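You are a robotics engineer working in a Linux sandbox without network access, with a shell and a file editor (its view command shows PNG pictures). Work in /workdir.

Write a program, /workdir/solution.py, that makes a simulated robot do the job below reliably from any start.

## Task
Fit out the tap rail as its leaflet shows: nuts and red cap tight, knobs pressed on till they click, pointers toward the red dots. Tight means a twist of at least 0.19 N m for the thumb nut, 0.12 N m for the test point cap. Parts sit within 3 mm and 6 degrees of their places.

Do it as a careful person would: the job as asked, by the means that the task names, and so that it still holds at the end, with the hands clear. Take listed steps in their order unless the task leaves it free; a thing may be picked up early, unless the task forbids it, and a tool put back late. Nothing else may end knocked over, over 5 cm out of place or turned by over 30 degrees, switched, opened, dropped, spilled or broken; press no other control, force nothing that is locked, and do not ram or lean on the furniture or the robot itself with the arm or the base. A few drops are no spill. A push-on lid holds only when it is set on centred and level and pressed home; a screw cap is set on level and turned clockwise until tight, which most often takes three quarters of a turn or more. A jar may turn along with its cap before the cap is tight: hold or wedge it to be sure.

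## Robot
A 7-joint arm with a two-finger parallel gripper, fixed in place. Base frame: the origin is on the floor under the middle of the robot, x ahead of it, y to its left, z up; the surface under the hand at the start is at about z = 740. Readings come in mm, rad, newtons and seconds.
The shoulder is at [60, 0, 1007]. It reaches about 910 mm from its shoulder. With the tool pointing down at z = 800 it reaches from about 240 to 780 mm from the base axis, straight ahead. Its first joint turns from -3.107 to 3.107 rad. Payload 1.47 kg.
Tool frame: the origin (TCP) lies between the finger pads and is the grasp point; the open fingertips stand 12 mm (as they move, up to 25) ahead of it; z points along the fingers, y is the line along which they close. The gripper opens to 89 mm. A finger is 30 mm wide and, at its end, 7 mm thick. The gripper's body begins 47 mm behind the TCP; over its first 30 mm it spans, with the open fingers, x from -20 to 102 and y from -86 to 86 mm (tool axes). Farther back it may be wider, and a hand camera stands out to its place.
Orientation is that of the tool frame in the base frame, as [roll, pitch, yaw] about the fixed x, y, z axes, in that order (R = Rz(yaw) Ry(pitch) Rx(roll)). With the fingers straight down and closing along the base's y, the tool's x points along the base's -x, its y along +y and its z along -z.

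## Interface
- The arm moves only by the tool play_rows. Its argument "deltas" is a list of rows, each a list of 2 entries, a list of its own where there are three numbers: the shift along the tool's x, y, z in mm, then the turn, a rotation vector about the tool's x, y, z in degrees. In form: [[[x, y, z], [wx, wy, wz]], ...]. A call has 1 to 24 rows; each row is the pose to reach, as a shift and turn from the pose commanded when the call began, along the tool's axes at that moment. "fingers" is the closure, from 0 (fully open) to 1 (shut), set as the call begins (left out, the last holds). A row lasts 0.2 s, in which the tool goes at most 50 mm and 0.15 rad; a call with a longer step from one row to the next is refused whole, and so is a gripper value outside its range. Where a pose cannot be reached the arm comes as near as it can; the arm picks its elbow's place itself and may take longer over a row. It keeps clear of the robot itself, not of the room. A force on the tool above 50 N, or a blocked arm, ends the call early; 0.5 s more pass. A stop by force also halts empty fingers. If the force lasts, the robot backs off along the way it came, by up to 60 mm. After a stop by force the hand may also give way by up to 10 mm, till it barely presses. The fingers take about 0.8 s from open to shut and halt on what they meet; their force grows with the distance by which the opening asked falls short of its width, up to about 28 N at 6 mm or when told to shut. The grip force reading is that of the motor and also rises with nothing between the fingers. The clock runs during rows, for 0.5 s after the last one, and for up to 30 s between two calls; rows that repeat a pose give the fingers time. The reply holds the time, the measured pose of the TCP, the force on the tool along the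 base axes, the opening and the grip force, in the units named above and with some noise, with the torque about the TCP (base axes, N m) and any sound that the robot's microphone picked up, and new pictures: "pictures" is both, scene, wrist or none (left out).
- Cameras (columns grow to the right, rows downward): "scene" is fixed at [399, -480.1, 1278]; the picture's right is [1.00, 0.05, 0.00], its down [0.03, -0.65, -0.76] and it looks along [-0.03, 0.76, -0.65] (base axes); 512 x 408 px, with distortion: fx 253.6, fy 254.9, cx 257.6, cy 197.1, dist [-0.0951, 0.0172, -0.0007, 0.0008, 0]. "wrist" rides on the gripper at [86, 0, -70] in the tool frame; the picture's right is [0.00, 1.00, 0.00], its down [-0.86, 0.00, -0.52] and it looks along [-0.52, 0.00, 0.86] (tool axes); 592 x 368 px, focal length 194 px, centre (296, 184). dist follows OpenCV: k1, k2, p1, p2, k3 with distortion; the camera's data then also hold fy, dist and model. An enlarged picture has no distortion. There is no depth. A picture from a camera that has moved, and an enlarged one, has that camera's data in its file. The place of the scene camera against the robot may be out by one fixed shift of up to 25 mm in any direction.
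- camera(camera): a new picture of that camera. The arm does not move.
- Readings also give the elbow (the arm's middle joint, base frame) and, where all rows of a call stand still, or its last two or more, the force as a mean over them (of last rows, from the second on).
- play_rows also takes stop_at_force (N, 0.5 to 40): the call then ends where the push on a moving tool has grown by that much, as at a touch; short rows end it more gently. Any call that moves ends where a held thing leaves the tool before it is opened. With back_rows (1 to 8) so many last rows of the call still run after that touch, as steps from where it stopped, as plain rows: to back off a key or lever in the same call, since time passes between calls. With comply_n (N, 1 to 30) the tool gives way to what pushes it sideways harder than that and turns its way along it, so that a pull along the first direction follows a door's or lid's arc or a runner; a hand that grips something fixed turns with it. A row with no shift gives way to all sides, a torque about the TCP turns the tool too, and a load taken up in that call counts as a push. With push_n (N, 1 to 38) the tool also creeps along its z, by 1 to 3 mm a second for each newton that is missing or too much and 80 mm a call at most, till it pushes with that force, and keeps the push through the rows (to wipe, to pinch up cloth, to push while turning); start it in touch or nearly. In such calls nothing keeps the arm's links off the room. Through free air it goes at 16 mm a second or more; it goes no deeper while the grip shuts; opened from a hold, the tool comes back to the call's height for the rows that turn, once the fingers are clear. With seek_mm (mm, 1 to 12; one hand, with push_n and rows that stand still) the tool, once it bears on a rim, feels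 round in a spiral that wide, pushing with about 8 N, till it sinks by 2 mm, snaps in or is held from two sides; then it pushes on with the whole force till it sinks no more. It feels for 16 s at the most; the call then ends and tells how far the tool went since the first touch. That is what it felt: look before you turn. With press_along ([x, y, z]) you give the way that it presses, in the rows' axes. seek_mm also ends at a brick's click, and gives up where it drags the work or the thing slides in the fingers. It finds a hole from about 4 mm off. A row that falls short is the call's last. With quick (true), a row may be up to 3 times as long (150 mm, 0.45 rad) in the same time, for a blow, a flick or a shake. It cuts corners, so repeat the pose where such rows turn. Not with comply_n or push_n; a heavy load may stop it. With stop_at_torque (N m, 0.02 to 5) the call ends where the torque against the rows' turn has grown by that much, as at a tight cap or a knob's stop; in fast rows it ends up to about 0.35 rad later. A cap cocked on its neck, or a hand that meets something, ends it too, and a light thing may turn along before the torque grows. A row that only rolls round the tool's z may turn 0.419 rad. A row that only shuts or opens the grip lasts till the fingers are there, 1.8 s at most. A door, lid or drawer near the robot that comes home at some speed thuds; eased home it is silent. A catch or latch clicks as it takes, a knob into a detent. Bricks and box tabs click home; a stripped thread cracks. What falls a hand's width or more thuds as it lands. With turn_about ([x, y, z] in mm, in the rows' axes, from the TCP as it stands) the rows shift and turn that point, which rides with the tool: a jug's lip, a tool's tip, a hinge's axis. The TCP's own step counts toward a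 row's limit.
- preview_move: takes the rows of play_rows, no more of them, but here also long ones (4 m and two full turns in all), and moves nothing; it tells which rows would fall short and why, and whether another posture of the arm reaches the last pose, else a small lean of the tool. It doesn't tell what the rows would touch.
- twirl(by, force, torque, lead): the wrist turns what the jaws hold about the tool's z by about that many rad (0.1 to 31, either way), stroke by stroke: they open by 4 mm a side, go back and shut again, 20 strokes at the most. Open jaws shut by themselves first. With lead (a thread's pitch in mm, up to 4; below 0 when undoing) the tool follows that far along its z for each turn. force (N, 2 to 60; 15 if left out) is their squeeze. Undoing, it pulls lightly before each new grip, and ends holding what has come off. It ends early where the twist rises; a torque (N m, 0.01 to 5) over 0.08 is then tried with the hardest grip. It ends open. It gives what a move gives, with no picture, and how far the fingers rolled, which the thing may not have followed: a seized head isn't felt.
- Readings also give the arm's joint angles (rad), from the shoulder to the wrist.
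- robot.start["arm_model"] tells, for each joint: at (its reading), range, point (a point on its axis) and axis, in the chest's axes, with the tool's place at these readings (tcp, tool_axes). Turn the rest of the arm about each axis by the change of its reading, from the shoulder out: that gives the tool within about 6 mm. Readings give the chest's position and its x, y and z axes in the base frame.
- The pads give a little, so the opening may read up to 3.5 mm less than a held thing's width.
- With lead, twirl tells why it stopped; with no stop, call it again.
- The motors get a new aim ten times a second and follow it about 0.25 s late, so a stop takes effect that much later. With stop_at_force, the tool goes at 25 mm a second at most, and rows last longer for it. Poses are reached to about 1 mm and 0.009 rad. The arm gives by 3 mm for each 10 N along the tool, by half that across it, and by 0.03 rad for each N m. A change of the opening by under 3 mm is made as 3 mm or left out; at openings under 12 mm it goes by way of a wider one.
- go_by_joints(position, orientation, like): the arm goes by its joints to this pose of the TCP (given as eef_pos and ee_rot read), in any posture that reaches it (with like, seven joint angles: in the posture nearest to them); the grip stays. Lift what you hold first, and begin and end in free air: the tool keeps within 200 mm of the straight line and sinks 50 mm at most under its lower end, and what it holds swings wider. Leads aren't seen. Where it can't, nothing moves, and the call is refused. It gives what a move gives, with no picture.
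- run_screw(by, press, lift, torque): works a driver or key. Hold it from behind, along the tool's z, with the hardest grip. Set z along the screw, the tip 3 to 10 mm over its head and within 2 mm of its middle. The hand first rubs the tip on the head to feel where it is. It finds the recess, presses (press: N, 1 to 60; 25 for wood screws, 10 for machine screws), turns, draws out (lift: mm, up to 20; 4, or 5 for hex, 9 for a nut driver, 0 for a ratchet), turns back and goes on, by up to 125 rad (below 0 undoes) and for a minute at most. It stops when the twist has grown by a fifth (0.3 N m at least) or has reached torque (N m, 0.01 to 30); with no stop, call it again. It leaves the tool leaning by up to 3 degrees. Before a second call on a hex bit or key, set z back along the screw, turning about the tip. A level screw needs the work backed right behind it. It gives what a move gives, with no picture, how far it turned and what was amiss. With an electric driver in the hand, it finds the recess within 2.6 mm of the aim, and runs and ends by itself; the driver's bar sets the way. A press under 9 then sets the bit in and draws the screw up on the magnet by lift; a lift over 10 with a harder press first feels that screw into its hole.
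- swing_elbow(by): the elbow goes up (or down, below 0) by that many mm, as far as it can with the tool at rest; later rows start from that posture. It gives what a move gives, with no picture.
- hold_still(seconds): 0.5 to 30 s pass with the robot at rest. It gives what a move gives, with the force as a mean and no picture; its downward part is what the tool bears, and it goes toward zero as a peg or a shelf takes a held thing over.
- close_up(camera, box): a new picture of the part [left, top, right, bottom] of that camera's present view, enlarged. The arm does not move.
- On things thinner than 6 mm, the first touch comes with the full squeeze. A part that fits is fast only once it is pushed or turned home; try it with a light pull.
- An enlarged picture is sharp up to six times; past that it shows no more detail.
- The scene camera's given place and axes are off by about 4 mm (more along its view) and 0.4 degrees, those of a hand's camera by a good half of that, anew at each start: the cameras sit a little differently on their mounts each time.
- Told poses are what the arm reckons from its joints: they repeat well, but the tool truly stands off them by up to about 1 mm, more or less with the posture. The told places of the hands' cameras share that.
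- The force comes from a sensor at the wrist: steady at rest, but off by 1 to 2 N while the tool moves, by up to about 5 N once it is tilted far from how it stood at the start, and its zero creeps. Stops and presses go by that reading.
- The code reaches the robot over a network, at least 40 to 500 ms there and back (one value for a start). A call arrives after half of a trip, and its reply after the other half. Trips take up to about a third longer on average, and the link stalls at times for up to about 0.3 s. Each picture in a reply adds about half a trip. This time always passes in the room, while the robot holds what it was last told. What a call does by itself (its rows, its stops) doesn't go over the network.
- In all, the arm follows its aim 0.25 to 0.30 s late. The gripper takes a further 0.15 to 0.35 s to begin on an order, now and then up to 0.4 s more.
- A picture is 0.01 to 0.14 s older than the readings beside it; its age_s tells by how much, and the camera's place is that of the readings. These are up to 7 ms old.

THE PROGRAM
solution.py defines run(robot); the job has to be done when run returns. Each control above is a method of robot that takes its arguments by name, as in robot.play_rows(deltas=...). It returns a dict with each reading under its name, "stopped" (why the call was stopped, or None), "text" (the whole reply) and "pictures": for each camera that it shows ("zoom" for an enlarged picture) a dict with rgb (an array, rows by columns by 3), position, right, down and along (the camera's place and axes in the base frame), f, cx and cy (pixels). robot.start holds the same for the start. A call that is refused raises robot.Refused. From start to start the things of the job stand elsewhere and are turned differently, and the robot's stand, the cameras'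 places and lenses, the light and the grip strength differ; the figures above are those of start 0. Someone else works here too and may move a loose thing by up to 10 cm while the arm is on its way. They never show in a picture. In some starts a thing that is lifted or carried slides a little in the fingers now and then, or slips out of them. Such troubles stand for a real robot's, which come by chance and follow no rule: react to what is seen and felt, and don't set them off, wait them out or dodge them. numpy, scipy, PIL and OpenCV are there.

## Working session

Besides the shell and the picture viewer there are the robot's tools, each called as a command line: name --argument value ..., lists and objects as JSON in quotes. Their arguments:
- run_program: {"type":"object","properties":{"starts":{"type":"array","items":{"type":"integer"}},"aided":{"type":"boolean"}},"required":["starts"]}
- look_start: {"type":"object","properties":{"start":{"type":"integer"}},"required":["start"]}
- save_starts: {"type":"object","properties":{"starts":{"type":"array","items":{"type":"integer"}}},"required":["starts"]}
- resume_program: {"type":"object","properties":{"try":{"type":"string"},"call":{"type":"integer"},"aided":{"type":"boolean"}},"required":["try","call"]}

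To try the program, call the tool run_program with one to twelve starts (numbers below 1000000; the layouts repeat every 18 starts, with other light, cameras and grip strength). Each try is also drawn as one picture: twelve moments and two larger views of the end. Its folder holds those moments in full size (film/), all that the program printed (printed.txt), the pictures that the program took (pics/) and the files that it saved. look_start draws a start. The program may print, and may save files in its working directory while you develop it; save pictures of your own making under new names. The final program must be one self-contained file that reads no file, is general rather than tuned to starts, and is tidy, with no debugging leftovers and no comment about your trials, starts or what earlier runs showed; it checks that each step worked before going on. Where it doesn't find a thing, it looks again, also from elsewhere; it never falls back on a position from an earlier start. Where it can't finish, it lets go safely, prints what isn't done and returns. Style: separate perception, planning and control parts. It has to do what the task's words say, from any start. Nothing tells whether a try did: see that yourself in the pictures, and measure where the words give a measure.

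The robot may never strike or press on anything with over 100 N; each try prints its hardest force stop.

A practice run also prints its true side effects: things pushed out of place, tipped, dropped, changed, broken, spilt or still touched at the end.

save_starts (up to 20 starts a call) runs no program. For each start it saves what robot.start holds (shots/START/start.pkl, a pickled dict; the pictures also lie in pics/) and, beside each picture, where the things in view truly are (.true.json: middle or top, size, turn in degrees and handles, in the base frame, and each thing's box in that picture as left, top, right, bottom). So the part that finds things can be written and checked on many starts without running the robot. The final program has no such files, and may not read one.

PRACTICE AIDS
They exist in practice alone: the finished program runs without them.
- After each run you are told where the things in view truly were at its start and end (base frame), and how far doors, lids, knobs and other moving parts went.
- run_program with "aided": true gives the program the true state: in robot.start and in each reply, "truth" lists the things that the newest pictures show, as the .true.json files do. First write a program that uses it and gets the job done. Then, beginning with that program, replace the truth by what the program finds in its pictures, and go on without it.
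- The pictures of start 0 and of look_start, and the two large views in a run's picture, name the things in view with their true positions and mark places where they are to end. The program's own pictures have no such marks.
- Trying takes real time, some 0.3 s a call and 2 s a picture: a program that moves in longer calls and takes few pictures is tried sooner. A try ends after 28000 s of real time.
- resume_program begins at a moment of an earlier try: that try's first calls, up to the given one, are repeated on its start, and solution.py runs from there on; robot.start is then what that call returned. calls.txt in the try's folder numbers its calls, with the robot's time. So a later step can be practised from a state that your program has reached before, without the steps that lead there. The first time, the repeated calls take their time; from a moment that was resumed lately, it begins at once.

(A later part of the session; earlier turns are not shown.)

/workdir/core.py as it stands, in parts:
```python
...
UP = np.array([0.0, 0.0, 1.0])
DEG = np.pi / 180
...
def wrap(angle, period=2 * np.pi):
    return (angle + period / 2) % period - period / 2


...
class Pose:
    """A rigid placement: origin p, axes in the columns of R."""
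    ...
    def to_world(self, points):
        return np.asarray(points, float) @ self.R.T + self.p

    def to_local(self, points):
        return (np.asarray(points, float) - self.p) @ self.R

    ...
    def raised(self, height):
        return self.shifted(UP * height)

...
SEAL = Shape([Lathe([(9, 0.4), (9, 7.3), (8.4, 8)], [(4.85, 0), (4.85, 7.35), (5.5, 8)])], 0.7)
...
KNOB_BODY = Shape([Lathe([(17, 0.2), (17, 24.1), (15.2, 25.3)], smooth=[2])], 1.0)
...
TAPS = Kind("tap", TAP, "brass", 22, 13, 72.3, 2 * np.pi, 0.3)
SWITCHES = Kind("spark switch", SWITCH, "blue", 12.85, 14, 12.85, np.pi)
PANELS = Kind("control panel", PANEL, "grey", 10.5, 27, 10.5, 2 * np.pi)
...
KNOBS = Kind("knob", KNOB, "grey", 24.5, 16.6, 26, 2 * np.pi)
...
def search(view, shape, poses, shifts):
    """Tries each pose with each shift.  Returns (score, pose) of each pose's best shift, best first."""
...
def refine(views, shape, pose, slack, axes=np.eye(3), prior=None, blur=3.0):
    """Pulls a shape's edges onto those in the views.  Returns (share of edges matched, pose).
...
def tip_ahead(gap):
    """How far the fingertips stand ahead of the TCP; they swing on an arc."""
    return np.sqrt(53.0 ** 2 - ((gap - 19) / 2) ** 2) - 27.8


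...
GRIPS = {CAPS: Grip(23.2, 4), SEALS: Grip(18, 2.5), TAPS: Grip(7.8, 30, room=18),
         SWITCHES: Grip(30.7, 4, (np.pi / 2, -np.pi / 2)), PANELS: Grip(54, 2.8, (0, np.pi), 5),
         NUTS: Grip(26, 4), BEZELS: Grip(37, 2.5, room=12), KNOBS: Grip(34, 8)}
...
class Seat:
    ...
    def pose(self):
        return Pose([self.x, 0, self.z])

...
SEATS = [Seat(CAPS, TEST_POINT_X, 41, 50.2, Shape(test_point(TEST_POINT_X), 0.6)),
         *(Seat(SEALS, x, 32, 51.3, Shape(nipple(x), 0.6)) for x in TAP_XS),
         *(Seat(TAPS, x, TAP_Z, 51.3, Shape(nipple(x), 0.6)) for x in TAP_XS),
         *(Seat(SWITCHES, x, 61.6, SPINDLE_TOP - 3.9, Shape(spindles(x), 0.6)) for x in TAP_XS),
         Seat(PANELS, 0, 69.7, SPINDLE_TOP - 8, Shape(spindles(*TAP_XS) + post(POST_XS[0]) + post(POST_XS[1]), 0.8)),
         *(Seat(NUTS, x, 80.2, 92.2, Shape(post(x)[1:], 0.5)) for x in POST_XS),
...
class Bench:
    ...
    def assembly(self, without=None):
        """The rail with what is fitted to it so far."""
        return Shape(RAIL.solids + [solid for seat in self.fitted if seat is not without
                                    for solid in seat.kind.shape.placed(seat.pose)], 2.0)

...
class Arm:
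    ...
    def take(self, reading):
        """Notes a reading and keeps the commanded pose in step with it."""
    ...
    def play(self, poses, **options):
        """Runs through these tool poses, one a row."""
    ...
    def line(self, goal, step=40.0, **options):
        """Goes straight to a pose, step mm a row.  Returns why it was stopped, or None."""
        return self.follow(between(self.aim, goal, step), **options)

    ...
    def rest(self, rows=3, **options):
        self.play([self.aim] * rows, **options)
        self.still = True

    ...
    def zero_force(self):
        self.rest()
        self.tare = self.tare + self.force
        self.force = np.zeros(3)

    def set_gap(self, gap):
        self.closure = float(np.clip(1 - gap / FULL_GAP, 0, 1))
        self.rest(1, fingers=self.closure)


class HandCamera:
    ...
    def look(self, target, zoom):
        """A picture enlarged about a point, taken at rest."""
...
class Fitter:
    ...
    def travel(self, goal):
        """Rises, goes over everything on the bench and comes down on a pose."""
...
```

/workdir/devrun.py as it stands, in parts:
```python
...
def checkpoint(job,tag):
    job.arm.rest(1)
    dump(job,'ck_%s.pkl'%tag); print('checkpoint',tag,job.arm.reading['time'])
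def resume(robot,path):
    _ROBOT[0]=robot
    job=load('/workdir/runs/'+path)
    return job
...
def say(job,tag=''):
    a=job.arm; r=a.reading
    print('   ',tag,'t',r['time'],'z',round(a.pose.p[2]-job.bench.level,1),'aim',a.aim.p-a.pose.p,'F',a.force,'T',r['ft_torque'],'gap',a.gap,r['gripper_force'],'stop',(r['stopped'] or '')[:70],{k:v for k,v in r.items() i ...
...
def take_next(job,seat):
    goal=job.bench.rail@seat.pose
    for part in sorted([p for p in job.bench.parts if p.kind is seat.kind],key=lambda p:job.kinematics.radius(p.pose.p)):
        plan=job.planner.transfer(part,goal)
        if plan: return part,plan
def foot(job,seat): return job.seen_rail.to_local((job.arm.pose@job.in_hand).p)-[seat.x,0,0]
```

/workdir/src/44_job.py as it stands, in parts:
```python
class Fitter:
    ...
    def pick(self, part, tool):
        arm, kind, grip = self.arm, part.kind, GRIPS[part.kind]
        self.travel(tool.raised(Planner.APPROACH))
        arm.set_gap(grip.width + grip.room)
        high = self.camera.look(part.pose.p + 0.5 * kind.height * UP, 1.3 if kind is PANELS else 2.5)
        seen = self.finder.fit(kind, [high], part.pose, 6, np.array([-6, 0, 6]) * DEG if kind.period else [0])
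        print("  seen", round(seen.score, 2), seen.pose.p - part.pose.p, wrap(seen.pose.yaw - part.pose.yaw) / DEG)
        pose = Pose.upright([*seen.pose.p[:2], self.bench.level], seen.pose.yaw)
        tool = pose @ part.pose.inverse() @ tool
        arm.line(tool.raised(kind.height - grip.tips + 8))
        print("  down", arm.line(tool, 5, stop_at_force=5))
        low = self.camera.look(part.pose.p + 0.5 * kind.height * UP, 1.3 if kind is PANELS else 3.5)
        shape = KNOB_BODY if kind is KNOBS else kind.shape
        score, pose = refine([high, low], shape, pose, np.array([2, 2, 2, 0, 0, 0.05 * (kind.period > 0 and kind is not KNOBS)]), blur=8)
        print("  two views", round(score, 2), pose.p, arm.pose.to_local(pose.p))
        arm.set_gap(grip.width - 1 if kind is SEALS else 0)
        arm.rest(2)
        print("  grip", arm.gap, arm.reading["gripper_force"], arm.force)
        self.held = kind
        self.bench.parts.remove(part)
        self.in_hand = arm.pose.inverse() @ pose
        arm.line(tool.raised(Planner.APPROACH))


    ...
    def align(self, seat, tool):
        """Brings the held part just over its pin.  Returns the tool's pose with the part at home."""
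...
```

resume_program --try "015_start0" --call 84

```text
start 0: the program ran to its end; ended at 351 s after 70 calls; force stops 0; side effects: none; picture: runs/017_start0/film.png
truly, at the start (base frame, mm): tap seal middle [527.0, 81.0, 744.0], turned 171.0 degrees; gas tap middle [403.0, 159.0, 776.0], turned 63.0 degrees; spark switch middle [693.0, -119.0, 746.0], turned -149.0 degrees; bezel middle [475.0, -59.0, 744.0], turned -173.0 degrees; tap seal middle [475.0, 177.0, 744.0], turned -173.0 degrees; gas tap middle [558.0, 278.0, 776.0], turned -160.0 degrees; spark switch middle [755.0, -149.0, 746.0], turned -118.0 degrees; bezel middle [507.0, 1.0, 744.0], turned -18.0 degrees; tap seal middle [412.0, 267.0, 744.0], turned 102.0 degrees; gas tap middle [702.0, 264.0, 776.0], turned -140.0 degrees; spark switch middle [407.0, 60.0, 746.0], turned -143.0 degrees; bezel middle [515.0, -194.0, 744.0], turned -81.0 degrees; control panel middle [713.0, 55.0, 745.0], turned -88.0 degrees; control knob middle [507.0, -288.0, 753.0], turned 78.0 degrees; control knob middle [704.0, -270.0, 753.0], turned -100.0 degrees; control knob middle [656.0, -211.0, 753.0], turned -20.0 degrees
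truly, at the end (base frame, mm): tap seal middle [527.0, 81.0, 744.0], turned 171.0 degrees; gas tap middle [403.0, 159.0, 776.0], turned 63.0 degrees; spark switch middle [693.0, -119.0, 746.0], turned -149.0 degrees; bezel middle [475.0, -59.0, 744.0], turned -173.0 degrees; tap seal middle [475.0, 177.0, 744.0], turned -173.0 degrees; gas tap middle [558.0, 278.0, 776.0], turned -160.0 degrees; spark switch middle [755.0, -149.0, 746.0], turned -118.0 degrees; bezel middle [507.0, 1.0, 744.0], turned -18.0 degrees; tap seal middle [412.0, 267.0, 744.0], turned 103.0 degrees; spark switch middle [407.0, 60.0, 746.0], turned -143.0 degrees; bezel middle [515.0, -194.0, 744.0], turned -81.0 degrees; control panel middle [713.0, 55.0, 745.0], turned -88.0 degrees; control knob middle [507.0, -288.0, 753.0], turned 78.0 degrees; control knob middle [704.0, -270.0, 753.0], turned -100.0 degrees; control knob middle [656.0, -211.0, 753.0], turned -20.0 degrees; thumb nut middle [362.0, 298.0, 747.0], turned -26.0 degrees
0.12 turned 0.5 -0.01 -0.09 [-0.02, -0.05, -0.11] stopped in row 2: the torque grew by the amount asked; the c []
0.16 turned 1.2 0.0 -0.03 [-0.03, -0.04, -0.12] stopped in row 3: the torque grew by the amount asked; the c []
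0.2 turned 1.3 0.0 -0.06 [0.03, -0.05, -0.16] stopped in row 3: the torque grew by the amount asked; the c []
0.25 turned 2.6 0.01 -0.08 [-0.05, -0.08, -0.19] stopped in row 3: the torque grew by the amount asked; the c []
0.3 turned 3.6 0.0 -0.08 [0.0, -0.04, -0.14] stopped in row 4: the torque grew by the amount asked; the c []
0.35 turned 6.1 0.0 0.05 [-0.03, -0.08, -0.1] stopped in row 6: the torque grew by the amount asked; the c []
0.45 turned 17.5 -0.01 0.07 [-0.1, -0.13, 0.18]  []
0.6 turned 17.2 0.01 0.0 [0.01, -0.07, 0.33]  []
  seen 0.74 [-0.02  0.29 -0.41] 2.1169771959821166e-11
  down None
  two views 0.74 [412.5  267.24 739.38] [-0.91 -0.34 28.42]
  grip 17.2 0.0 [-0.23 -0.09 -0.07]
  held 0.17 [ 0.26 -0.29 28.43] [1.17 0.05 0.01]
  assembly 0.46 [ 0.03  0.35 -0.27]
  pin 0.79 [-0.5   0.04 -0.84]
     t 335.7 z 82.2 aim [ 0.7   0.7  -0.29] F [0. 0. 0.] T [0.01, -0.03, 0.01] gap 17.2 0.0 stop  {}
checkpoint sealover 336.8
    down t 342.9 z 59.0 aim [-0.2   0.37 -0.42] F [-0.44 -0.08  1.16] T [0.05, -0.1, 0.01] gap 17.2 0.1 stop stopped in row 24: the force on the tool changed by as much as was ask {}
foot [ 0.54  0.32 31.39]
checkpoint sealdone 350.4
```

```bash
cd /workdir && ./lastpics 017 -6: 0.67
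```

```text
(no output)
```

View /workdir/tmp/a.png

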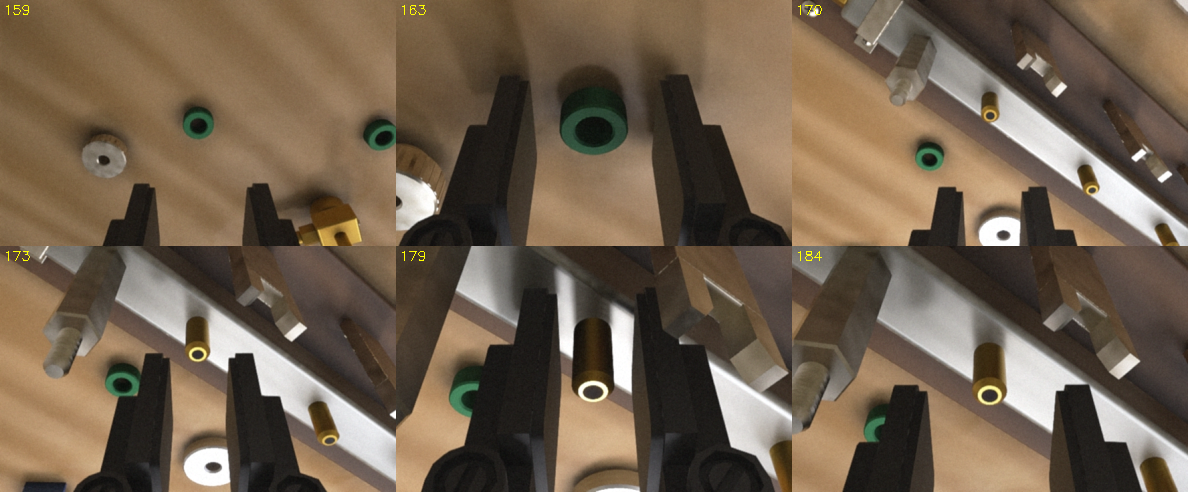

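```bash
cd /workdir && grep -n "" runs/016_start0/calls.txt | grep -n "249.4" ; cat > exp.py <<'E'
def run(robot):
    job=resume(robot,'016_start0/ck_capdone.pkl'); arm=job.arm
    seat=SEATS[1]
    part,(take,leave)=take_next(job,seat)
    job.travel(take.raised(80)); arm.set_gap(30); arm.line(take)
    for g in (16.7,16.3,16,15.5,15,14,13):
        arm.set_gap(g); a=(arm.gap,arm.reading['gripper_force']); arm.rest(3); b=(arm.gap,arm.reading['gripper_force'])
        arm.line(take.raised(6)); job.camera.look(part.pose.p+8*UP,6); print(g,a,b,arm.gap,arm.reading['gripper_force'],arm.reading['stopped']); arm.line(take); arm.set_gap(26)
E
./mkexp
```

```text
97:97:97 249.4 s play_rows
```

resume_program --try "016_start0" --call 97

```text
start 0: the program ran to its end; ended at 325 s after 53 calls; force stops 0; side effects: none; picture: runs/018_start0/film.png
truly, at the start (base frame, mm): tap seal middle [527.0, 81.0, 744.0], turned 171.0 degrees; gas tap middle [403.0, 159.0, 776.0], turned 63.0 degrees; spark switch middle [693.0, -119.0, 746.0], turned -149.0 degrees; bezel middle [475.0, -59.0, 744.0], turned -173.0 degrees; tap seal middle [475.0, 177.0, 744.0], turned -173.0 degrees; gas tap middle [558.0, 278.0, 776.0], turned -160.0 degrees; spark switch middle [755.0, -149.0, 746.0], turned -118.0 degrees; bezel middle [507.0, 1.0, 744.0], turned -18.0 degrees; tap seal middle [412.0, 267.0, 744.0], turned 102.0 degrees; gas tap middle [702.0, 264.0, 776.0], turned -140.0 degrees; spark switch middle [407.0, 60.0, 746.0], turned -143.0 degrees; bezel middle [515.0, -194.0, 744.0], turned -81.0 degrees; control panel middle [713.0, 55.0, 745.0], turned -88.0 degrees; control knob middle [507.0, -288.0, 753.0], turned 78.0 degrees; control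 knob middle [704.0, -270.0, 753.0], turned -100.0 degrees; control knob middle [656.0, -211.0, 753.0], turned -20.0 degrees
truly, at the end (base frame, mm): tap seal middle [527.0, 81.0, 744.0], turned 171.0 degrees; gas tap middle [403.0, 159.0, 776.0], turned 63.0 degrees; spark switch middle [693.0, -119.0, 746.0], turned -149.0 degrees; bezel middle [475.0, -59.0, 744.0], turned -173.0 degrees; tap seal middle [475.0, 177.0, 744.0], turned -173.0 degrees; gas tap middle [558.0, 278.0, 776.0], turned -160.0 degrees; spark switch middle [755.0, -149.0, 746.0], turned -118.0 degrees; bezel middle [507.0, 1.0, 744.0], turned -18.0 degrees; tap seal middle [413.0, 267.0, 744.0], turned 107.0 degrees; gas tap middle [702.0, 264.0, 776.0], turned -140.0 degrees; spark switch middle [407.0, 60.0, 746.0], turned -143.0 degrees; bezel middle [515.0, -194.0, 744.0], turned -81.0 degrees; control panel middle [713.0, 55.0, 745.0], turned -88.0 degrees; control knob middle [507.0, -288.0, 753.0], turned 78.0 degrees; control knob middle [704.0, -270.0, 753.0], turned -100.0 degrees; control knob middle [656.0, -211.0, 753.0], turned -20.0 degrees
16.7 (16.8, 1.5) (16.8, 1.8) 16.8 1.3 None
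16.3 (16.8, 0.5) (16.8, 0.7) 16.8 0.5 None
16 (16.4, 1.3) (16.4, 1.5) 16.4 1.7 None
15.5 (16.4, 1.9) (16.4, 1.6) 16.0 2.4 None
15 (15.5, 0.0) (14.5, 3.1) 14.5 2.7 None
14 (14.5, 2.8) (14.5, 2.8) 14.5 2.9 None
13 (13.7, 4.2) (13.7, 4.5) 13.7 4.0 None
```

```bash
cd /workdir && ./lastpics 018 -7: 0.5
```

```text
(no output)
```

View /workdir/tmp/a.png

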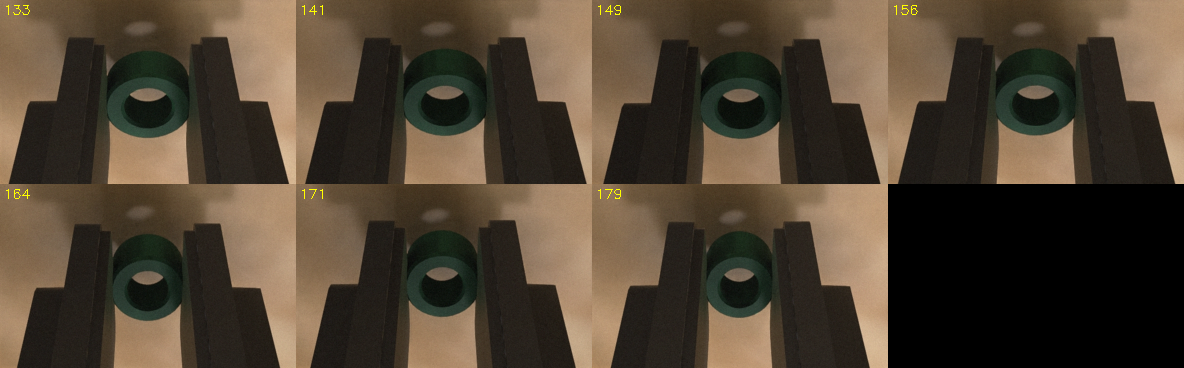

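```bash
cd /workdir && sed -i 's/grip.width - 1 if kind is SEALS/16 if kind is SEALS/' src/44_job.py && cat > exp.py <<'E'
def run(robot):
    job=resume(robot,'016_start0/ck_capdone.pkl'); arm=job.arm
    for seat in SEATS[1:4]:
        part,(take,leave)=take_next(job,seat)
        job.pick(part,take); home=job.align(seat,leave)
        arm.line(home.raised(seat.entry-seat.z+3)); arm.zero_force(); say(job)
        arm.line(home.raised(-1),1.0,stop_at_force=3); say(job,'down'); print('foot',foot(job,seat))
        job.camera.look(job.bench.rail.to_world([seat.x,0,45]),4)
        arm.set_gap(28); arm.line(arm.aim.raised(30)); v=job.camera.look(job.bench.rail.to_world([seat.x,0,40]),4)
        r=search(v,SEAL,[job.seen_rail@seat.pose],np.outer(np.arange(-3,22,0.4),UP)); sc,p=refine([v],SEAL,r[0][1],np.array([.2,.2,2,0,0,0]))
        print('seated',round(sc,2),job.seen_rail.to_local(p.p))
        job.held=None; job.bench.fitted.append(seat)
    checkpoint(job,'sealdone')
    seat=SEATS[4]
    part,(take,leave)=take_next(job,seat)
    job.pick(part,take); home=job.align(seat,leave)
    arm.line(home.raised(seat.entry-seat.z+3)); arm.zero_force(); say(job)
    checkpoint(job,'tapover')
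    for k in range(3):
        arm.line(home.raised(-5),1.0,stop_at_force=4*(k+1)); say(job,'down'); print('foot',foot(job,seat))
        job.camera.look(job.bench.rail.to_world([seat.x,0,65]),2.5)
E
./mkexp
```

```text
(no output)
```

resume_program --try "016_start0" --call 97

```text
start 0: the program ran to its end; ended at 415 s after 105 calls; force stops 0; side effects: rail tap is still touched; picture: runs/019_start0/film.png
truly, at the start (base frame, mm): tap seal middle [527.0, 81.0, 744.0], turned 171.0 degrees; gas tap middle [403.0, 159.0, 776.0], turned 63.0 degrees; spark switch middle [693.0, -119.0, 746.0], turned -149.0 degrees; bezel middle [475.0, -59.0, 744.0], turned -173.0 degrees; tap seal middle [475.0, 177.0, 744.0], turned -173.0 degrees; gas tap middle [558.0, 278.0, 776.0], turned -160.0 degrees; spark switch middle [755.0, -149.0, 746.0], turned -118.0 degrees; bezel middle [507.0, 1.0, 744.0], turned -18.0 degrees; tap seal middle [412.0, 267.0, 744.0], turned 102.0 degrees; gas tap middle [702.0, 264.0, 776.0], turned -140.0 degrees; spark switch middle [407.0, 60.0, 746.0], turned -143.0 degrees; bezel middle [515.0, -194.0, 744.0], turned -81.0 degrees; control panel middle [713.0, 55.0, 745.0], turned -88.0 degrees; control knob middle [507.0, -288.0, 753.0], turned 78.0 degrees; control knob middle [704.0, -270.0, 753.0], turned -100.0 degrees; control knob middle [656.0, -211.0, 753.0], turned -20.0 degrees
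truly, at the end (base frame, mm): tap seal middle [593.0, -55.0, 794.0], turned 140.0 degrees; gas tap middle [607.0, 86.0, 832.0], turned -91.0 degrees; spark switch middle [693.0, -119.0, 746.0], turned -149.0 degrees; bezel middle [475.0, -59.0, 744.0], turned -173.0 degrees; tap seal middle [593.0, 15.0, 793.0], turned 161.0 degrees; gas tap middle [558.0, 278.0, 776.0], turned -160.0 degrees; spark switch middle [755.0, -149.0, 746.0], turned -118.0 degrees; bezel middle [507.0, 1.0, 744.0], turned -18.0 degrees; tap seal middle [594.0, 85.0, 792.0], turned 104.0 degrees; gas tap middle [702.0, 264.0, 776.0], turned -140.0 degrees; spark switch middle [407.0, 60.0, 746.0], turned -143.0 degrees; bezel middle [515.0, -194.0, 744.0], turned -81.0 degrees; control panel middle [713.0, 55.0, 745.0], turned -88.0 degrees; control knob middle [507.0, -288.0, 753.0], turned 78.0 degrees; control knob middle [704.0, -270.0, 753.0], turned -100.0 degrees; control knob middle [656.0, -211.0, 753.0], turned -20.0 degrees
0.35 -0.7 ] F [ 0.82 -0.02 -0.95] T [0.06, -0.05, 0.0] gap 16.8 1.0 stop stopped in row 7: the force on the tool changed by as much as was aske {}
foot [ 0.47 -0.28 49.24]
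seated 0.6 [-69.75  -0.11  49.98]
  seen 0.75 [-0.03  0.09 -0.36] 1.987210564978405e-11
  down None
  two views 0.73 [475.48 177.45 739.4 ] [-0.37  0.36 29.5 ]
  grip 16.0 1.4 [0.09 0.28 0.23]
  held 0.42 [-0.45  0.17 29.66] [-0.08 -0.2   0.06]
  assembly 0.45 [ 0.11  0.05 -0.23]
  pin 0.64 [-0.37  0.1  -0.34]
     t 320.1 z 83.8 aim [ 0.15  0.11 -0.17] F [0. 0. 0.] T [0.03, -0.06, 0.0] gap 16.0 1.5 stop  {}
    down t 323.3 z 74.4 aim [-0.15  0.01 -0.7 ] F [ 0.99 -0.41 -1.5 ] T [0.05, -0.1, 0.0] gap 16.8 2.8 stop stopped in row 11: the force on the tool changed by as much as was ask {}
foot [-0.01  0.06 45.07]
seated 0.7 [-0.36 -0.09 48.17]
  seen 0.74 [-0.05 -0.46 -0.49] 3.175465793973175e-11
  down None
  two views 0.71 [527.41  81.02 739.36] [-0.3   0.01 29.14]
  grip 16.4 1.3 [-0.3  -0.04  0.2 ]
  held 0.5 [-0.36 -0.22 29.24] [-0.06 -0.24  0.1 ]
  assembly 0.46 [ 0.12  0.19 -0.31]
  pin 0.61 [-0.33  0.34 -0.3 ]
     t 358.6 z 83.1 aim [ 0.55 -0.36  0.16] F [0. 0. 0.] T [0.05, -0.03, 0.0] gap 16.4 1.3 stop  {}
    down t 361.1 z 76.4 aim [ 0.15 -0.16 -0.7 ] F [ 0.3   0.15 -0.98] T [0.04, -0.07, 0.02] gap 16.4 1.0 stop stopped in row 8: the force on the tool changed by as much as was aske {}
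foot [-0.19 -0.2  47.44]
seated 0.7 [70.   -0.11 49.37]
checkpoint sealdone 368.6
  seen 0.68 [ 0.13  0.25 -0.83] 1.2739960271614246
  down None
  two views 0.61 [416.22 153.01 739.64] [-0.35 -0.07 57.06]
  grip 8.0 28.2 [-0.16  0.19 -0.25]
  held 0.61 [-0.07  0.03 56.94] [ 0.28  0.21 -0.02]
  assembly 0.38 [-0.24  0.28 -0.21]
  pin 0.36 [-0.33  0.87 -0.12]
     t 401.5 z 113.0 aim [-0.39  0.03 -1.6 ] F [0. 0. 0.] T [-0.04, 0.04, 0.01] gap 8.0 27.8 stop  {}
checkpoint tapover 402.7
    down t 404.8 z 112.3 aim [-0.88 -0.07  0.23] F [ 1.19  0.23 -3.11] T [-0.02, -0.05, 0.01] gap 8.0 27.5 stop stopped in row 5: the force on the tool changed by as much as was aske {}
foot [-0.12  1.01 55.46]
    down t 408.7 z 112.2 aim [0.01 0.13 0.2 ] F [ 1.19  0.03 -3.01] T [-0.02, -0.07, 0.02] gap 8.0 28.1 stop stopped in row 6: the force on the tool changed by as much as was aske {}
foot [ 0.08  0.01 55.36]
    down t 413.2 z 112.1 aim [-0.09  0.23  0.2 ] F [ 1.19 -0.07 -3.01] T [0.0, 0.03, 0.01] gap 8.0 28.2 stop stopped in row 9: the force on the tool changed by as much as was aske {}
foot [ 0.18  0.   55.26]
```

```bash
cd /workdir && ./lastpics 019 -12: 0.5
```

```text
(no output)
```

View /workdir/tmp/a.png

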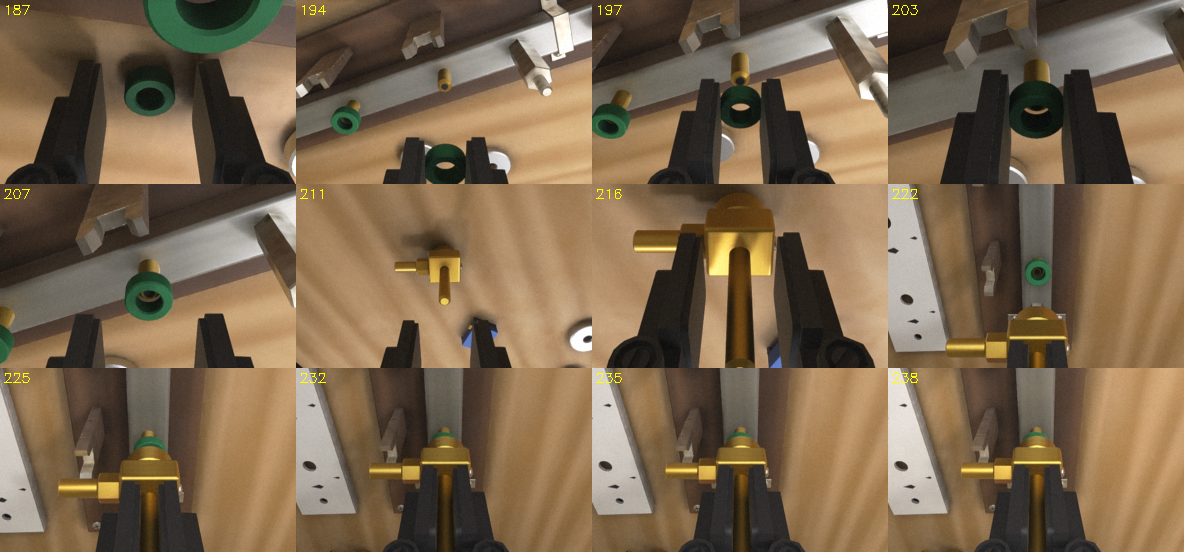

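```bash
cd /workdir && grep "368.6" runs/019_start0/calls.txt; cat > exp.py <<'E'
def run(robot):
    job=resume(robot,'019_start0/ck_sealdone.pkl'); arm=job.arm
    for seat in SEATS[3:0:-1]:
        top=job.seen_rail.to_world([seat.x,0,40])
        home=Pose(top+UP*tip_ahead(11),arm.aim.R)
        job.travel(home.raised(30)); arm.set_gap(11); arm.zero_force(); say(job)
        if seat.x==70:
          arm.line(home.raised(19))
          for k in range(12):
            arm.play([arm.aim.raised(-1),arm.aim.raised(-2)]+[arm.aim.raised(-2)]*2); print('   aim %.1f tip %.1f'%(arm.aim.p[2]-home.p[2]+40,arm.pose.p[2]-home.p[2]+40),arm.force,arm.reading['text'].split('chest axes')[1][55:])
            if arm.force[2]>25: break
        else:
          arm.line(home.raised(-10),1.5,stop_at_force=20); say(job,'press'); print('tip',arm.pose.p[2]-home.p[2]+40)
        arm.line(home.raised(30)); v=job.camera.look(top,4)
        r=search(v,SEAL,[job.seen_rail@seat.pose],np.outer(np.arange(-3,22,0.4),UP)); sc,p=refine([v],SEAL,r[0][1],np.array([.2,.2,2,0,0,0]))
        print('seated',round(sc,2),job.seen_rail.to_local(p.p))
    checkpoint(job,'sealdone')
    seat=SEATS[4]
    part,(take,leave)=take_next(job,seat)
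    job.pick(part,take); home=job.align(seat,leave)
    arm.line(home.raised(seat.entry-seat.z+3)); arm.zero_force(); say(job)
    checkpoint(job,'tapover')
    for k in range(3):
        arm.line(home.raised(-8),1.0,stop_at_force=6*(k+1)); say(job,'down'); print('foot',foot(job,seat))
        job.camera.look(job.bench.rail.to_world([seat.x,0,65]),2.5)
E
./mkexp
```

```text
174 368.6 s play_rows
```

resume_program --try "019_start0" --call 174

```text
start 0: the program ran to its end; ended at 480 s after 63 calls; force stops 0; side effects: rail tap is still touched; picture: runs/020_start0/film.png
truly, at the start (base frame, mm): tap seal middle [527.0, 81.0, 744.0], turned 171.0 degrees; gas tap middle [403.0, 159.0, 776.0], turned 63.0 degrees; spark switch middle [693.0, -119.0, 746.0], turned -149.0 degrees; bezel middle [475.0, -59.0, 744.0], turned -173.0 degrees; tap seal middle [475.0, 177.0, 744.0], turned -173.0 degrees; gas tap middle [558.0, 278.0, 776.0], turned -160.0 degrees; spark switch middle [755.0, -149.0, 746.0], turned -118.0 degrees; bezel middle [507.0, 1.0, 744.0], turned -18.0 degrees; tap seal middle [412.0, 267.0, 744.0], turned 102.0 degrees; gas tap middle [702.0, 264.0, 776.0], turned -140.0 degrees; spark switch middle [407.0, 60.0, 746.0], turned -143.0 degrees; bezel middle [515.0, -194.0, 744.0], turned -81.0 degrees; control panel middle [713.0, 55.0, 745.0], turned -88.0 degrees; control knob middle [507.0, -288.0, 753.0], turned 78.0 degrees; control knob middle [704.0, -270.0, 753.0], turned -100.0 degrees; control knob middle [656.0, -211.0, 753.0], turned -20.0 degrees
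truly, at the end (base frame, mm): tap seal middle [594.0, -55.0, 780.0], turned 139.0 degrees; gas tap middle [608.0, 85.0, 818.0], turned -90.0 degrees; spark switch middle [693.0, -119.0, 746.0], turned -149.0 degrees; bezel middle [475.0, -59.0, 744.0], turned -173.0 degrees; tap seal middle [593.0, 15.0, 778.0], turned 160.0 degrees; gas tap middle [558.0, 278.0, 776.0], turned -160.0 degrees; spark switch middle [755.0, -149.0, 746.0], turned -118.0 degrees; bezel middle [507.0, 1.0, 744.0], turned -18.0 degrees; tap seal middle [593.0, 85.0, 778.0], turned 104.0 degrees; gas tap middle [702.0, 264.0, 776.0], turned -140.0 degrees; spark switch middle [407.0, 60.0, 746.0], turned -143.0 degrees; bezel middle [515.0, -194.0, 744.0], turned -81.0 degrees; control panel middle [713.0, 55.0, 745.0], turned -88.0 degrees; control knob middle [507.0, -288.0, 753.0], turned 78.0 degrees; control knob middle [704.0, -270.0, 753.0], turned -100.0 degrees; control knob middle [656.0, -211.0, 753.0], turned -20.0 degrees
     t 373.8 z 95.2 aim [ 0.69  0.07 -0.2 ] F [0. 0. 0.] T [0.02, -0.07, 0.0] gap 11.5 0.1 stop  {}
   aim 57.5 tip 58.2 [-0.61  0.34  2.1 ] 1.0]]
   aim 55.5 tip 57.5 [-1.11  0.32  4.95] 1.0]]
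   aim 53.7 tip 56.0 [-0.39 -0.51  5.46] 1.0]]
   aim 52.7 tip 56.0 [-1.78 -0.64  8.85] 1.0]]
   aim 51.5 tip 55.8 [-3.36 -0.44 12.24] 1.0]]
   aim 50.1 tip 54.9 [-4.26 -0.32 13.77] 1.0]]
   aim 48.6 tip 53.9 [-5.13 -0.31 15.32] 1.0]]
   aim 46.6 tip 52.0 [-6.43  0.63 17.27] .0001, 1.0]]
   aim 44.6 tip 49.9 [-6.53  0.59 17.01] .0001, 1.0]]
   aim 42.6 tip 47.5 [-5.54  0.72 15.69] 1.0]]
   aim 41.3 tip 46.6 [-4.68  0.69 15.34] 1.0]]
   aim 39.3 tip 44.3 [-3.88  0.55 14.98] 1.0]]
seated 0.55 [70.05  0.11 34.61]
     t 405.3 z 94.1 aim [0.6  0.27 0.1 ] F [0. 0. 0.] T [0.03, -0.1, 0.02] gap 11.5 0.0 stop  {}
    press t 412.7 z 66.2 aim [ 0.54  0.37 -8.38] F [-8.07  0.71 25.56] T [-0.01, 0.17, 0.0] gap 12.0 0.9 stop  {}
tip 41.4309711629229
seated 0.55 [-0.03  0.07 32.12]
     t 421.2 z 94.5 aim [ 0.09 -0.03  0.27] F [0. 0. 0.] T [-0.04, -0.03, 0.0] gap 11.5 0.0 stop  {}
    press t 426.7 z 73.9 aim [-0.61 -0.43 -0.7 ] F [-0.01 -0.64  1.45] T [0.02, -0.11, 0.01] gap 11.1 0.0 stop stopped in row 23: the force on the tool changed by as much as was ask {}
tip 49.13096481725165
seated 0.56 [-70.05   0.08  39.95]
checkpoint sealdone 431.3
  seen 0.67 [ 0.29  0.28 -0.75] 1.385863334524195
  down None
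  two views 0.62 [416.47 153.01 740.15] [-0.61 -0.09 56.15]
  grip 8.0 27.7 [-0.25 -0.53  0.25]
  held 0.6 [-0.41  0.07 56.03] [ 0.14  0.21 -0.02]
  assembly 0.43 [ 0.11  0.04 -0.18]
  pin 0.44 [ 0.28 -0.   -0.37]
     t 463.1 z 110.1 aim [-0.04 -0.57 -0.12] F [0. 0. 0.] T [-0.02, -0.06, 0.01] gap 8.0 28.1 stop  {}
checkpoint tapover 464.3
    down t 466.9 z 104.5 aim [ 0.16 -0.07 -0.7 ] F [ 0.01 -0.5   0.77] T [0.02, -0.02, 0.01] gap 8.0 27.9 stop stopped in row 9: the force on the tool changed by as much as was aske {}
foot [ 0.04 -0.25 48.82]
    down t 471.5 z 103.9 aim [-0.04 -0.47 -0.7 ] F [-0.49 -0.3   1.27] T [0.02, 0.0, 0.01] gap 8.0 28.2 stop stopped in row 9: the force on the tool changed by as much as was aske {}
foot [-0.36 -0.05 48.22]
    down t 477.9 z 97.5 aim [-0.44  0.43 -0.7 ] F [-1.09 -0.4   1.47] T [0.05, 0.0, 0.01] gap 8.0 28.1 stop stopped in row 16: the force on the tool changed by as much as was ask {}
foot [ 0.43 -0.05 41.83]
```

```bash
cd /workdir && head -22 runs/020_start0/printed.txt; ./lastpics 020 -10: 0.5
```

```text
     t 373.8 z 95.2 aim [ 0.69  0.07 -0.2 ] F [0. 0. 0.] T [0.02, -0.07, 0.0] gap 11.5 0.1 stop  {}
   aim 57.5 tip 58.2 [-0.61  0.34  2.1 ] 1.0]]
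   aim 55.5 tip 57.5 [-1.11  0.32  4.95] 1.0]]
   aim 53.7 tip 56.0 [-0.39 -0.51  5.46] 1.0]]
   aim 52.7 tip 56.0 [-1.78 -0.64  8.85] 1.0]]
   aim 51.5 tip 55.8 [-3.36 -0.44 12.24] 1.0]]
   aim 50.1 tip 54.9 [-4.26 -0.32 13.77] 1.0]]
   aim 48.6 tip 53.9 [-5.13 -0.31 15.32] 1.0]]
   aim 46.6 tip 52.0 [-6.43  0.63 17.27] .0001, 1.0]]
   aim 44.6 tip 49.9 [-6.53  0.59 17.01] .0001, 1.0]]
   aim 42.6 tip 47.5 [-5.54  0.72 15.69] 1.0]]
   aim 41.3 tip 46.6 [-4.68  0.69 15.34] 1.0]]
   aim 39.3 tip 44.3 [-3.88  0.55 14.98] 1.0]]
seated 0.55 [70.05  0.11 34.61]
     t 405.3 z 94.1 aim [0.6  0.27 0.1 ] F [0. 0. 0.] T [0.03, -0.1, 0.02] gap 11.5 0.0 stop  {}
    press t 412.7 z 66.2 aim [ 0.54  0.37 -8.38] F [-8.07  0.71 25.56] T [-0.01, 0.17, 0.0] gap 12.0 0.9 stop  {}
tip 41.4309711629229
seated 0.55 [-0.03  0.07 32.12]
     t 421.2 z 94.5 aim [ 0.09 -0.03  0.27] F [0. 0. 0.] T [-0.04, -0.03, 0.0] gap 11.5 0.0 stop  {}
    press t 426.7 z 73.9 aim [-0.61 -0.43 -0.7 ] F [-0.01 -0.64  1.45] T [0.02, -0.11, 0.01] gap 11.1 0.0 stop stopped in row 23: the force on the tool changed by as much as was ask {}
tip 49.13096481725165
seated 0.56 [-70.05   0.08  39.95]
```

View /workdir/tmp/a.png

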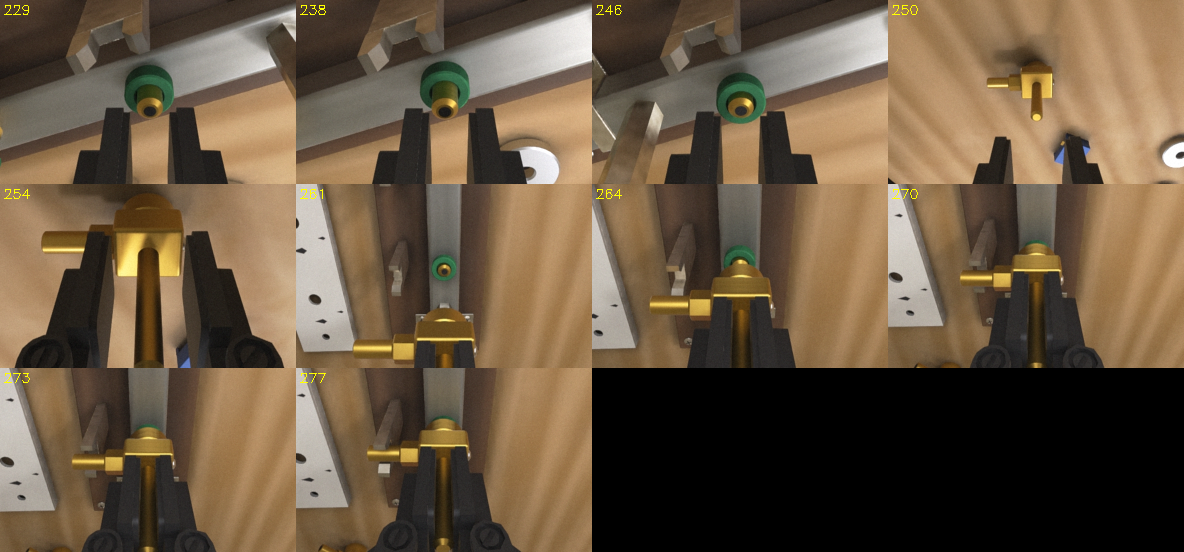

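```bash
cd /workdir && grep "431.3" runs/020_start0/calls.txt; cat >> devrun.py <<'E'
def seated(job,seat,lift=30):
    arm=job.arm; k=seat.kind; sh=KNOB_BODY if k is KNOBS else k.shape
    v=job.camera.look(job.seen_rail.to_world([seat.x,0,seat.z+k.face]),1.3 if k is PANELS else 3)
    v.screens.append((job.bench.assembly(seat),job.seen_rail))
    r=search(v,sh,[job.seen_rail@seat.pose],np.outer(np.arange(-8,22,0.4),UP)); sc,p=refine([v],sh,r[0][1],np.array([.2,.2,2,0,0,0.05*(k in (TAPS,SWITCHES,PANELS))]))
    print('  seated',round(sc,2),job.seen_rail.to_local(p.p),round(wrap(p.yaw-job.seen_rail.yaw)/DEG,1))
def explore(job,seat,pushes):
    arm=job.arm; print(seat.name)
    part,(take,leave)=take_next(job,seat)
    job.pick(part,take); home=job.align(seat,leave)
    arm.line(home.raised(seat.entry-seat.z+3)); arm.zero_force()
    s=arm.line(home.raised(seat.entry-seat.z-5),1.2,stop_at_force=4) or arm.line(home.raised(-8),2.5,stop_at_force=4)
    print('  foot',foot(job,seat),(s or '')[:30])
    for f in pushes:
        arm.rest(8,push_n=f); say(job,'push %d foot %s'%(f,foot(job,seat)))
    arm.rest(3,push_n=1)
    g=GRIPS[seat.kind]; arm.set_gap(g.width+g.room); arm.line(arm.aim.raised(25)); job.held=None
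    seated(job,seat); job.bench.fitted.append(seat)
E
cat > exp.py <<'E'
def run(robot):
    job=resume(robot,'020_start0/ck_sealdone.pkl'); arm=job.arm
    for seat in SEATS[1:4]:
        top=job.seen_rail.to_world([seat.x,0,40])
        home=Pose(top+UP*tip_ahead(11),arm.aim.R)
        job.travel(home.raised(12)); arm.zero_force()
        arm.line(home.raised(-2),1.5,stop_at_force=4)
        for f in (20,30,38):
            arm.rest(8,push_n=f); say(job,'tip %.1f'%(arm.pose.p[2]-home.p[2]+40))
        arm.line(home.raised(30)); seated(job,seat)
    for seat in SEATS[4:7]: explore(job,seat,(10,20,30) if seat.x<0 else (25,))
    checkpoint(job,'taps')
    for seat in SEATS[7:10]: explore(job,seat,(5,12,20) if seat.x<0 else (12,))
    checkpoint(job,'switches')
E
./mkexp
```

```text
209 431.3 s play_rows
```

resume_program --try "020_start0" --call 209

```text
start 0: the program crashed; ended at 630 s after 108 calls; force stops 1, the hardest at 50 N; side effects: none; picture: runs/021_start0/film.png
truly, at the start (base frame, mm): tap seal middle [527.0, 81.0, 744.0], turned 171.0 degrees; gas tap middle [403.0, 159.0, 776.0], turned 63.0 degrees; spark switch middle [693.0, -119.0, 746.0], turned -149.0 degrees; bezel middle [475.0, -59.0, 744.0], turned -173.0 degrees; tap seal middle [475.0, 177.0, 744.0], turned -173.0 degrees; gas tap middle [558.0, 278.0, 776.0], turned -160.0 degrees; spark switch middle [755.0, -149.0, 746.0], turned -118.0 degrees; bezel middle [507.0, 1.0, 744.0], turned -18.0 degrees; tap seal middle [412.0, 267.0, 744.0], turned 102.0 degrees; gas tap middle [702.0, 264.0, 776.0], turned -140.0 degrees; spark switch middle [407.0, 60.0, 746.0], turned -143.0 degrees; bezel middle [515.0, -194.0, 744.0], turned -81.0 degrees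; control panel middle [713.0, 55.0, 745.0], turned -88.0 degrees; control knob middle [507.0, -288.0, 753.0], turned 78.0 degrees; control knob middle [704.0, -270.0, 753.0], turned -100.0 degrees; control knob middle [656.0, -211.0, 753.0], turned -20.0 degrees
truly, at the end (base frame, mm): gas tap middle [608.0, 85.0, 818.0], turned -90.0 degrees; spark switch middle [693.0, -119.0, 746.0], turned -149.0 degrees; bezel middle [475.0, -59.0, 744.0], turned -173.0 degrees; tap seal middle [594.0, 15.0, 778.0], turned 160.0 degrees; gas tap middle [592.0, 1.0, 818.0], turned 177.0 degrees; spark switch middle [755.0, -149.0, 746.0], turned -118.0 degrees; bezel middle [507.0, 1.0, 744.0], turned -18.0 degrees; tap seal middle [594.0, 85.0, 778.0], turned 103.0 degrees; gas tap middle [606.0, -55.0, 818.0], turned -89.0 degrees; spark switch middle [407.0, 60.0, 746.0], turned -143.0 degrees; bezel middle [515.0, -194.0, 744.0], turned -81.0 degrees; control panel middle [713.0, 55.0, 745.0], turned -88.0 degrees; control knob middle [507.0, -288.0, 753.0], turned 78.0 degrees; control knob middle [704.0, -270.0, 753.0], turned -100.0 degrees; control knob middle [656.0, -211.0, 753.0], turned -20.0 degrees; thumb nut middle [362.0, 298.0, 747.0], turned -26.0 degrees
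pin 0.55 [ 0.   -0.08 -0.4 ]
  foot [ 0.19  0.21 41.3 ] stopped in row 4: the force on
    push 10 foot [ 0.07  0.38 41.3 ] t 523.2 z 96.6 aim [-0.06  0.07 -2.25] F [-4.24 -0.87  9.85] T [0.03, 0.04, 0.02] gap 8.0 27.2 stop  {'stops so far': '1, the hardest at 50 N'}
    push 20 foot [ 0.17  0.48 41.3 ] t 525.8 z 96.6 aim [ 0.68  0.17 -5.18] F [-9.21 -1.55 19.6 ] T [0.02, 0.18, 0.03] gap 8.0 27.6 stop  {'stops so far': '1, the hardest at 50 N'}
    push 30 foot [-0.03  0.38 37.3 ] t 528.4 z 92.6 aim [ 1.26 -0.03 -7.67] F [-13.05  -2.02  27.91] T [-0.04, 0.37, 0.0] gap 8.0 28.4 stop  {'stops so far': '1, the hardest at 50 N'}
  seated 0.6 [-70.02   0.61  41.14] 0.0
tap at x = 0 on the rail
  seen 0.33 [-0.11  0.16 -0.56] 3.6355002002452244
  down None
  two views 0.32 [553.24 291.88 740.46] [-0.17 -0.41 55.24]
  grip 8.0 28.6 [-0.35  0.24  1.12]
  held 0.19 [-0.2   0.09 55.25] [-0.03  0.5   0.01]
  assembly 0.5 [0.4  0.11 0.06]
  pin 0.49 [ 0.42 -0.04  0.19]
  foot [-0.03 -0.41 41.35] stopped in row 5: the force on
    push 25 foot [ 0.11  1.82 37.05] t 573.8 z 92.5 aim [ 0.52  0.09 -5.33] F [-8.08 -0.06 20.08] T [0.02, 0.29, 0.02] gap 8.0 27.8 stop  {'stops so far': '1, the hardest at 50 N'}
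  seated 0.37 [-0.2  -0.14 40.81] -0.1
tap at x = 70 on the rail
  seen 0.52 [ 0.6  -0.11 -0.37] -0.7066806839783948
  down None
  two views 0.52 [694.24 275.09 739.8 ] [ 0.37 -0.85 55.59]
  grip 8.0 27.6 [-0.05  0.42  0.84]
  held 0.5 [ 0.6  -0.06 55.53] [0.23 0.68 0.04]
  assembly 0.43 [-0.19 -0.09 -0.42]
  pin 0.29 [ 1.25  0.04 -0.58]
  foot [ 0.22 -0.59 41.43] stopped in row 5: the force on
    push 25 foot [ 0.53  2.63 38.53] t 621.5 z 93.5 aim [ 0.35  0.43 -5.28] F [-6.83  0.41 19.9 ] T [0.02, 0.23, -0.01] gap 8.0 28.5 stop  {'stops so far': '1, the hardest at 50 N'}
  seated 0.6 [69.95 -0.28 42.55] 0.9
checkpoint taps 629.3
spark switch at x = -70 on the rail
Traceback (most recent call last):
  File "solution.py", line 1390, in run
    for seat in SEATS[7:10]: explore(job,seat,(5,12,20) if seat.x<0 else (12,))
                             ~~~~~~~^^^^^^^^^^^^^^^^^^^^^^^^^^^^^^^^^^^^^^^^^^^
  File "solution.py", line 1368, in explore
    part,(take,leave)=take_next(job,seat)
    ^^^^^^^^^^^^^^^^^
TypeError: cannot unpack non-iterable NoneType object
```

```bash
cd /workdir && cut -c1-210 runs/021_start0/printed.txt; ./lastpics 021 -16: 0.5
```

```text
    tip 45.3 t 439.4 z 70.1 aim [ 0.48 -0.03 -4.32] F [-7.87 -0.66 16.73] T [-0.05, 0.15, 0.0] gap 10.1 3.9 stop  {}
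    tip 42.0 t 440.9 z 66.8 aim [ 1.02  0.57 -7.12] F [-11.65  -1.76  26.11] T [0.0, -0.03, 0.01] gap 8.8 0.6 stop stopped in row 3: the force on the tool passed its limit at 50 N (the  {'stops so far': '1, the
    tip 41.7 t 444.2 z 66.5 aim [ 1.57  0.67 -9.09] F [-15.03  -2.34  32.61] T [-0.14, 0.56, 0.02] gap 10.7 4.1 stop  {'stops so far': '1, the hardest at 50 N'}
  seated 0.59 [-69.76  -0.04  31.73] 0.0
    tip 41.4 t 457.4 z 66.2 aim [ 0.65  0.07 -4.66] F [-8.95  0.2  17.86] T [-0.02, 0.13, -0.01] gap 11.5 1.9 stop  {'stops so far': '1, the hardest at 50 N'}
    tip 41.5 t 460.0 z 66.3 aim [ 1.43 -0.33 -8.11] F [-14.18   0.39  29.36] T [-0.05, 0.3, 0.01] gap 11.1 2.3 stop  {'stops so far': '1, the hardest at 50 N'}
    tip 41.4 t 462.6 z 66.2 aim [  2.07  -0.43 -10.5 ] F [-18.47   0.49  37.33] T [-0.12, 0.4, 0.0] gap 11.5 2.9 stop  {'stops so far': '1, the hardest at 50 N'}
  seated 0.61 [ 0.05  0.03 31.7 ] 0.0
    tip 41.5 t 475.2 z 66.3 aim [ 0.44 -0.63 -4.5 ] F [-7.57  1.07 17.32] T [0.01, 0.16, -0.01] gap 10.5 1.2 stop  {'stops so far': '1, the hardest at 50 N'}
    tip 41.4 t 477.8 z 66.2 aim [ 1.43 -0.83 -8.22] F [-14.21   2.07  29.74] T [-0.01, 0.3, -0.02] gap 10.7 2.1 stop  {'stops so far': '1, the hardest at 50 N'}
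    tip 41.3 t 480.4 z 66.1 aim [  2.09  -0.93 -10.68] F [-18.6    2.75  37.93] T [-0.05, 0.39, -0.03] gap 11.1 2.2 stop  {'stops so far': '1, the hardest at 50 N'}
  seated 0.61 [69.92  0.04 31.88] -0.0
tap at x = -70 on the rail
  seen 0.68 [ 0.18  0.43 -0.7 ] 1.4552395042641102
  down None
  two views 0.65 [416.37 152.96 739.68] [-0.46 -0.08 55.82]
  grip 8.0 28.4 [ 0.29  0.31 -0.25]
  held 0.59 [-0.29  0.08 55.69] [ 0.17  0.16 -0.03]
  assembly 0.45 [-0.04  0.27 -0.36]
  pin 0.55 [ 0.   -0.08 -0.4 ]
  foot [ 0.19  0.21 41.3 ] stopped in row 4: the force on
    push 10 foot [ 0.07  0.38 41.3 ] t 523.2 z 96.6 aim [-0.06  0.07 -2.25] F [-4.24 -0.87  9.85] T [0.03, 0.04, 0.02] gap 8.0 27.2 stop  {'stops so far': '1, the hardest at 50 N'}
    push 20 foot [ 0.17  0.48 41.3 ] t 525.8 z 96.6 aim [ 0.68  0.17 -5.18] F [-9.21 -1.55 19.6 ] T [0.02, 0.18, 0.03] gap 8.0 27.6 stop  {'stops so far': '1, the hardest at 50 N'}
    push 30 foot [-0.03  0.38 37.3 ] t 528.4 z 92.6 aim [ 1.26 -0.03 -7.67] F [-13.05  -2.02  27.91] T [-0.04, 0.37, 0.0] gap 8.0 28.4 stop  {'stops so far': '1, the hardest at 50 N'}
  seated 0.6 [-70.02   0.61  41.14] 0.0
tap at x = 0 on the rail
  seen 0.33 [-0.11  0.16 -0.56] 3.6355002002452244
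  down None
  two views 0.32 [553.24 291.88 740.46] [-0.17 -0.41 55.24]
  grip 8.0 28.6 [-0.35  0.24  1.12]
  held 0.19 [-0.2   0.09 55.25] [-0.03  0.5   0.01]
  assembly 0.5 [0.4  0.11 0.06]
  pin 0.49 [ 0.42 -0.04  0.19]
  foot [-0.03 -0.41 41.35] stopped in row 5: the force on
    push 25 foot [ 0.11  1.82 37.05] t 573.8 z 92.5 aim [ 0.52  0.09 -5.33] F [-8.08 -0.06 20.08] T [0.02, 0.29, 0.02] gap 8.0 27.8 stop  {'stops so far': '1, the hardest at 50 N'}
  seated 0.37 [-0.2  -0.14 40.81] -0.1
tap at x = 70 on the rail
  seen 0.52 [ 0.6  -0.11 -0.37] -0.7066806839783948
  down None
  two views 0.52 [694.24 275.09 739.8 ] [ 0.37 -0.85 55.59]
  grip 8.0 27.6 [-0.05  0.42  0.84]
  held 0.5 [ 0.6  -0.06 55.53] [0.23 0.68 0.04]
  assembly 0.43 [-0.19 -0.09 -0.42]
  pin 0.29 [ 1.25  0.04 -0.58]
  foot [ 0.22 -0.59 41.43] stopped in row 5: the force on
    push 25 foot [ 0.53  2.63 38.53] t 621.5 z 93.5 aim [ 0.35  0.43 -5.28] F [-6.83  0.41 19.9 ] T [0.02, 0.23, -0.01] gap 8.0 28.5 stop  {'stops so far': '1, the hardest at 50 N'}
  seated 0.6 [69.95 -0.28 42.55] 0.9
checkpoint taps 629.3
spark switch at x = -70 on the rail
Traceback (most recent call last):
  File "solution.py", line 1390, in run
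    for seat in SEATS[7:10]: explore(job,seat,(5,12,20) if seat.x<0 else (12,))
                             ~~~~~~~^^^^^^^^^^^^^^^^^^^^^^^^^^^^^^^^^^^^^^^^^^^
  File "solution.py", line 1368, in explore
    part,(take,leave)=take_next(job,seat)
    ^^^^^^^^^^^^^^^^^
TypeError: cannot unpack non-iterable NoneType object
```

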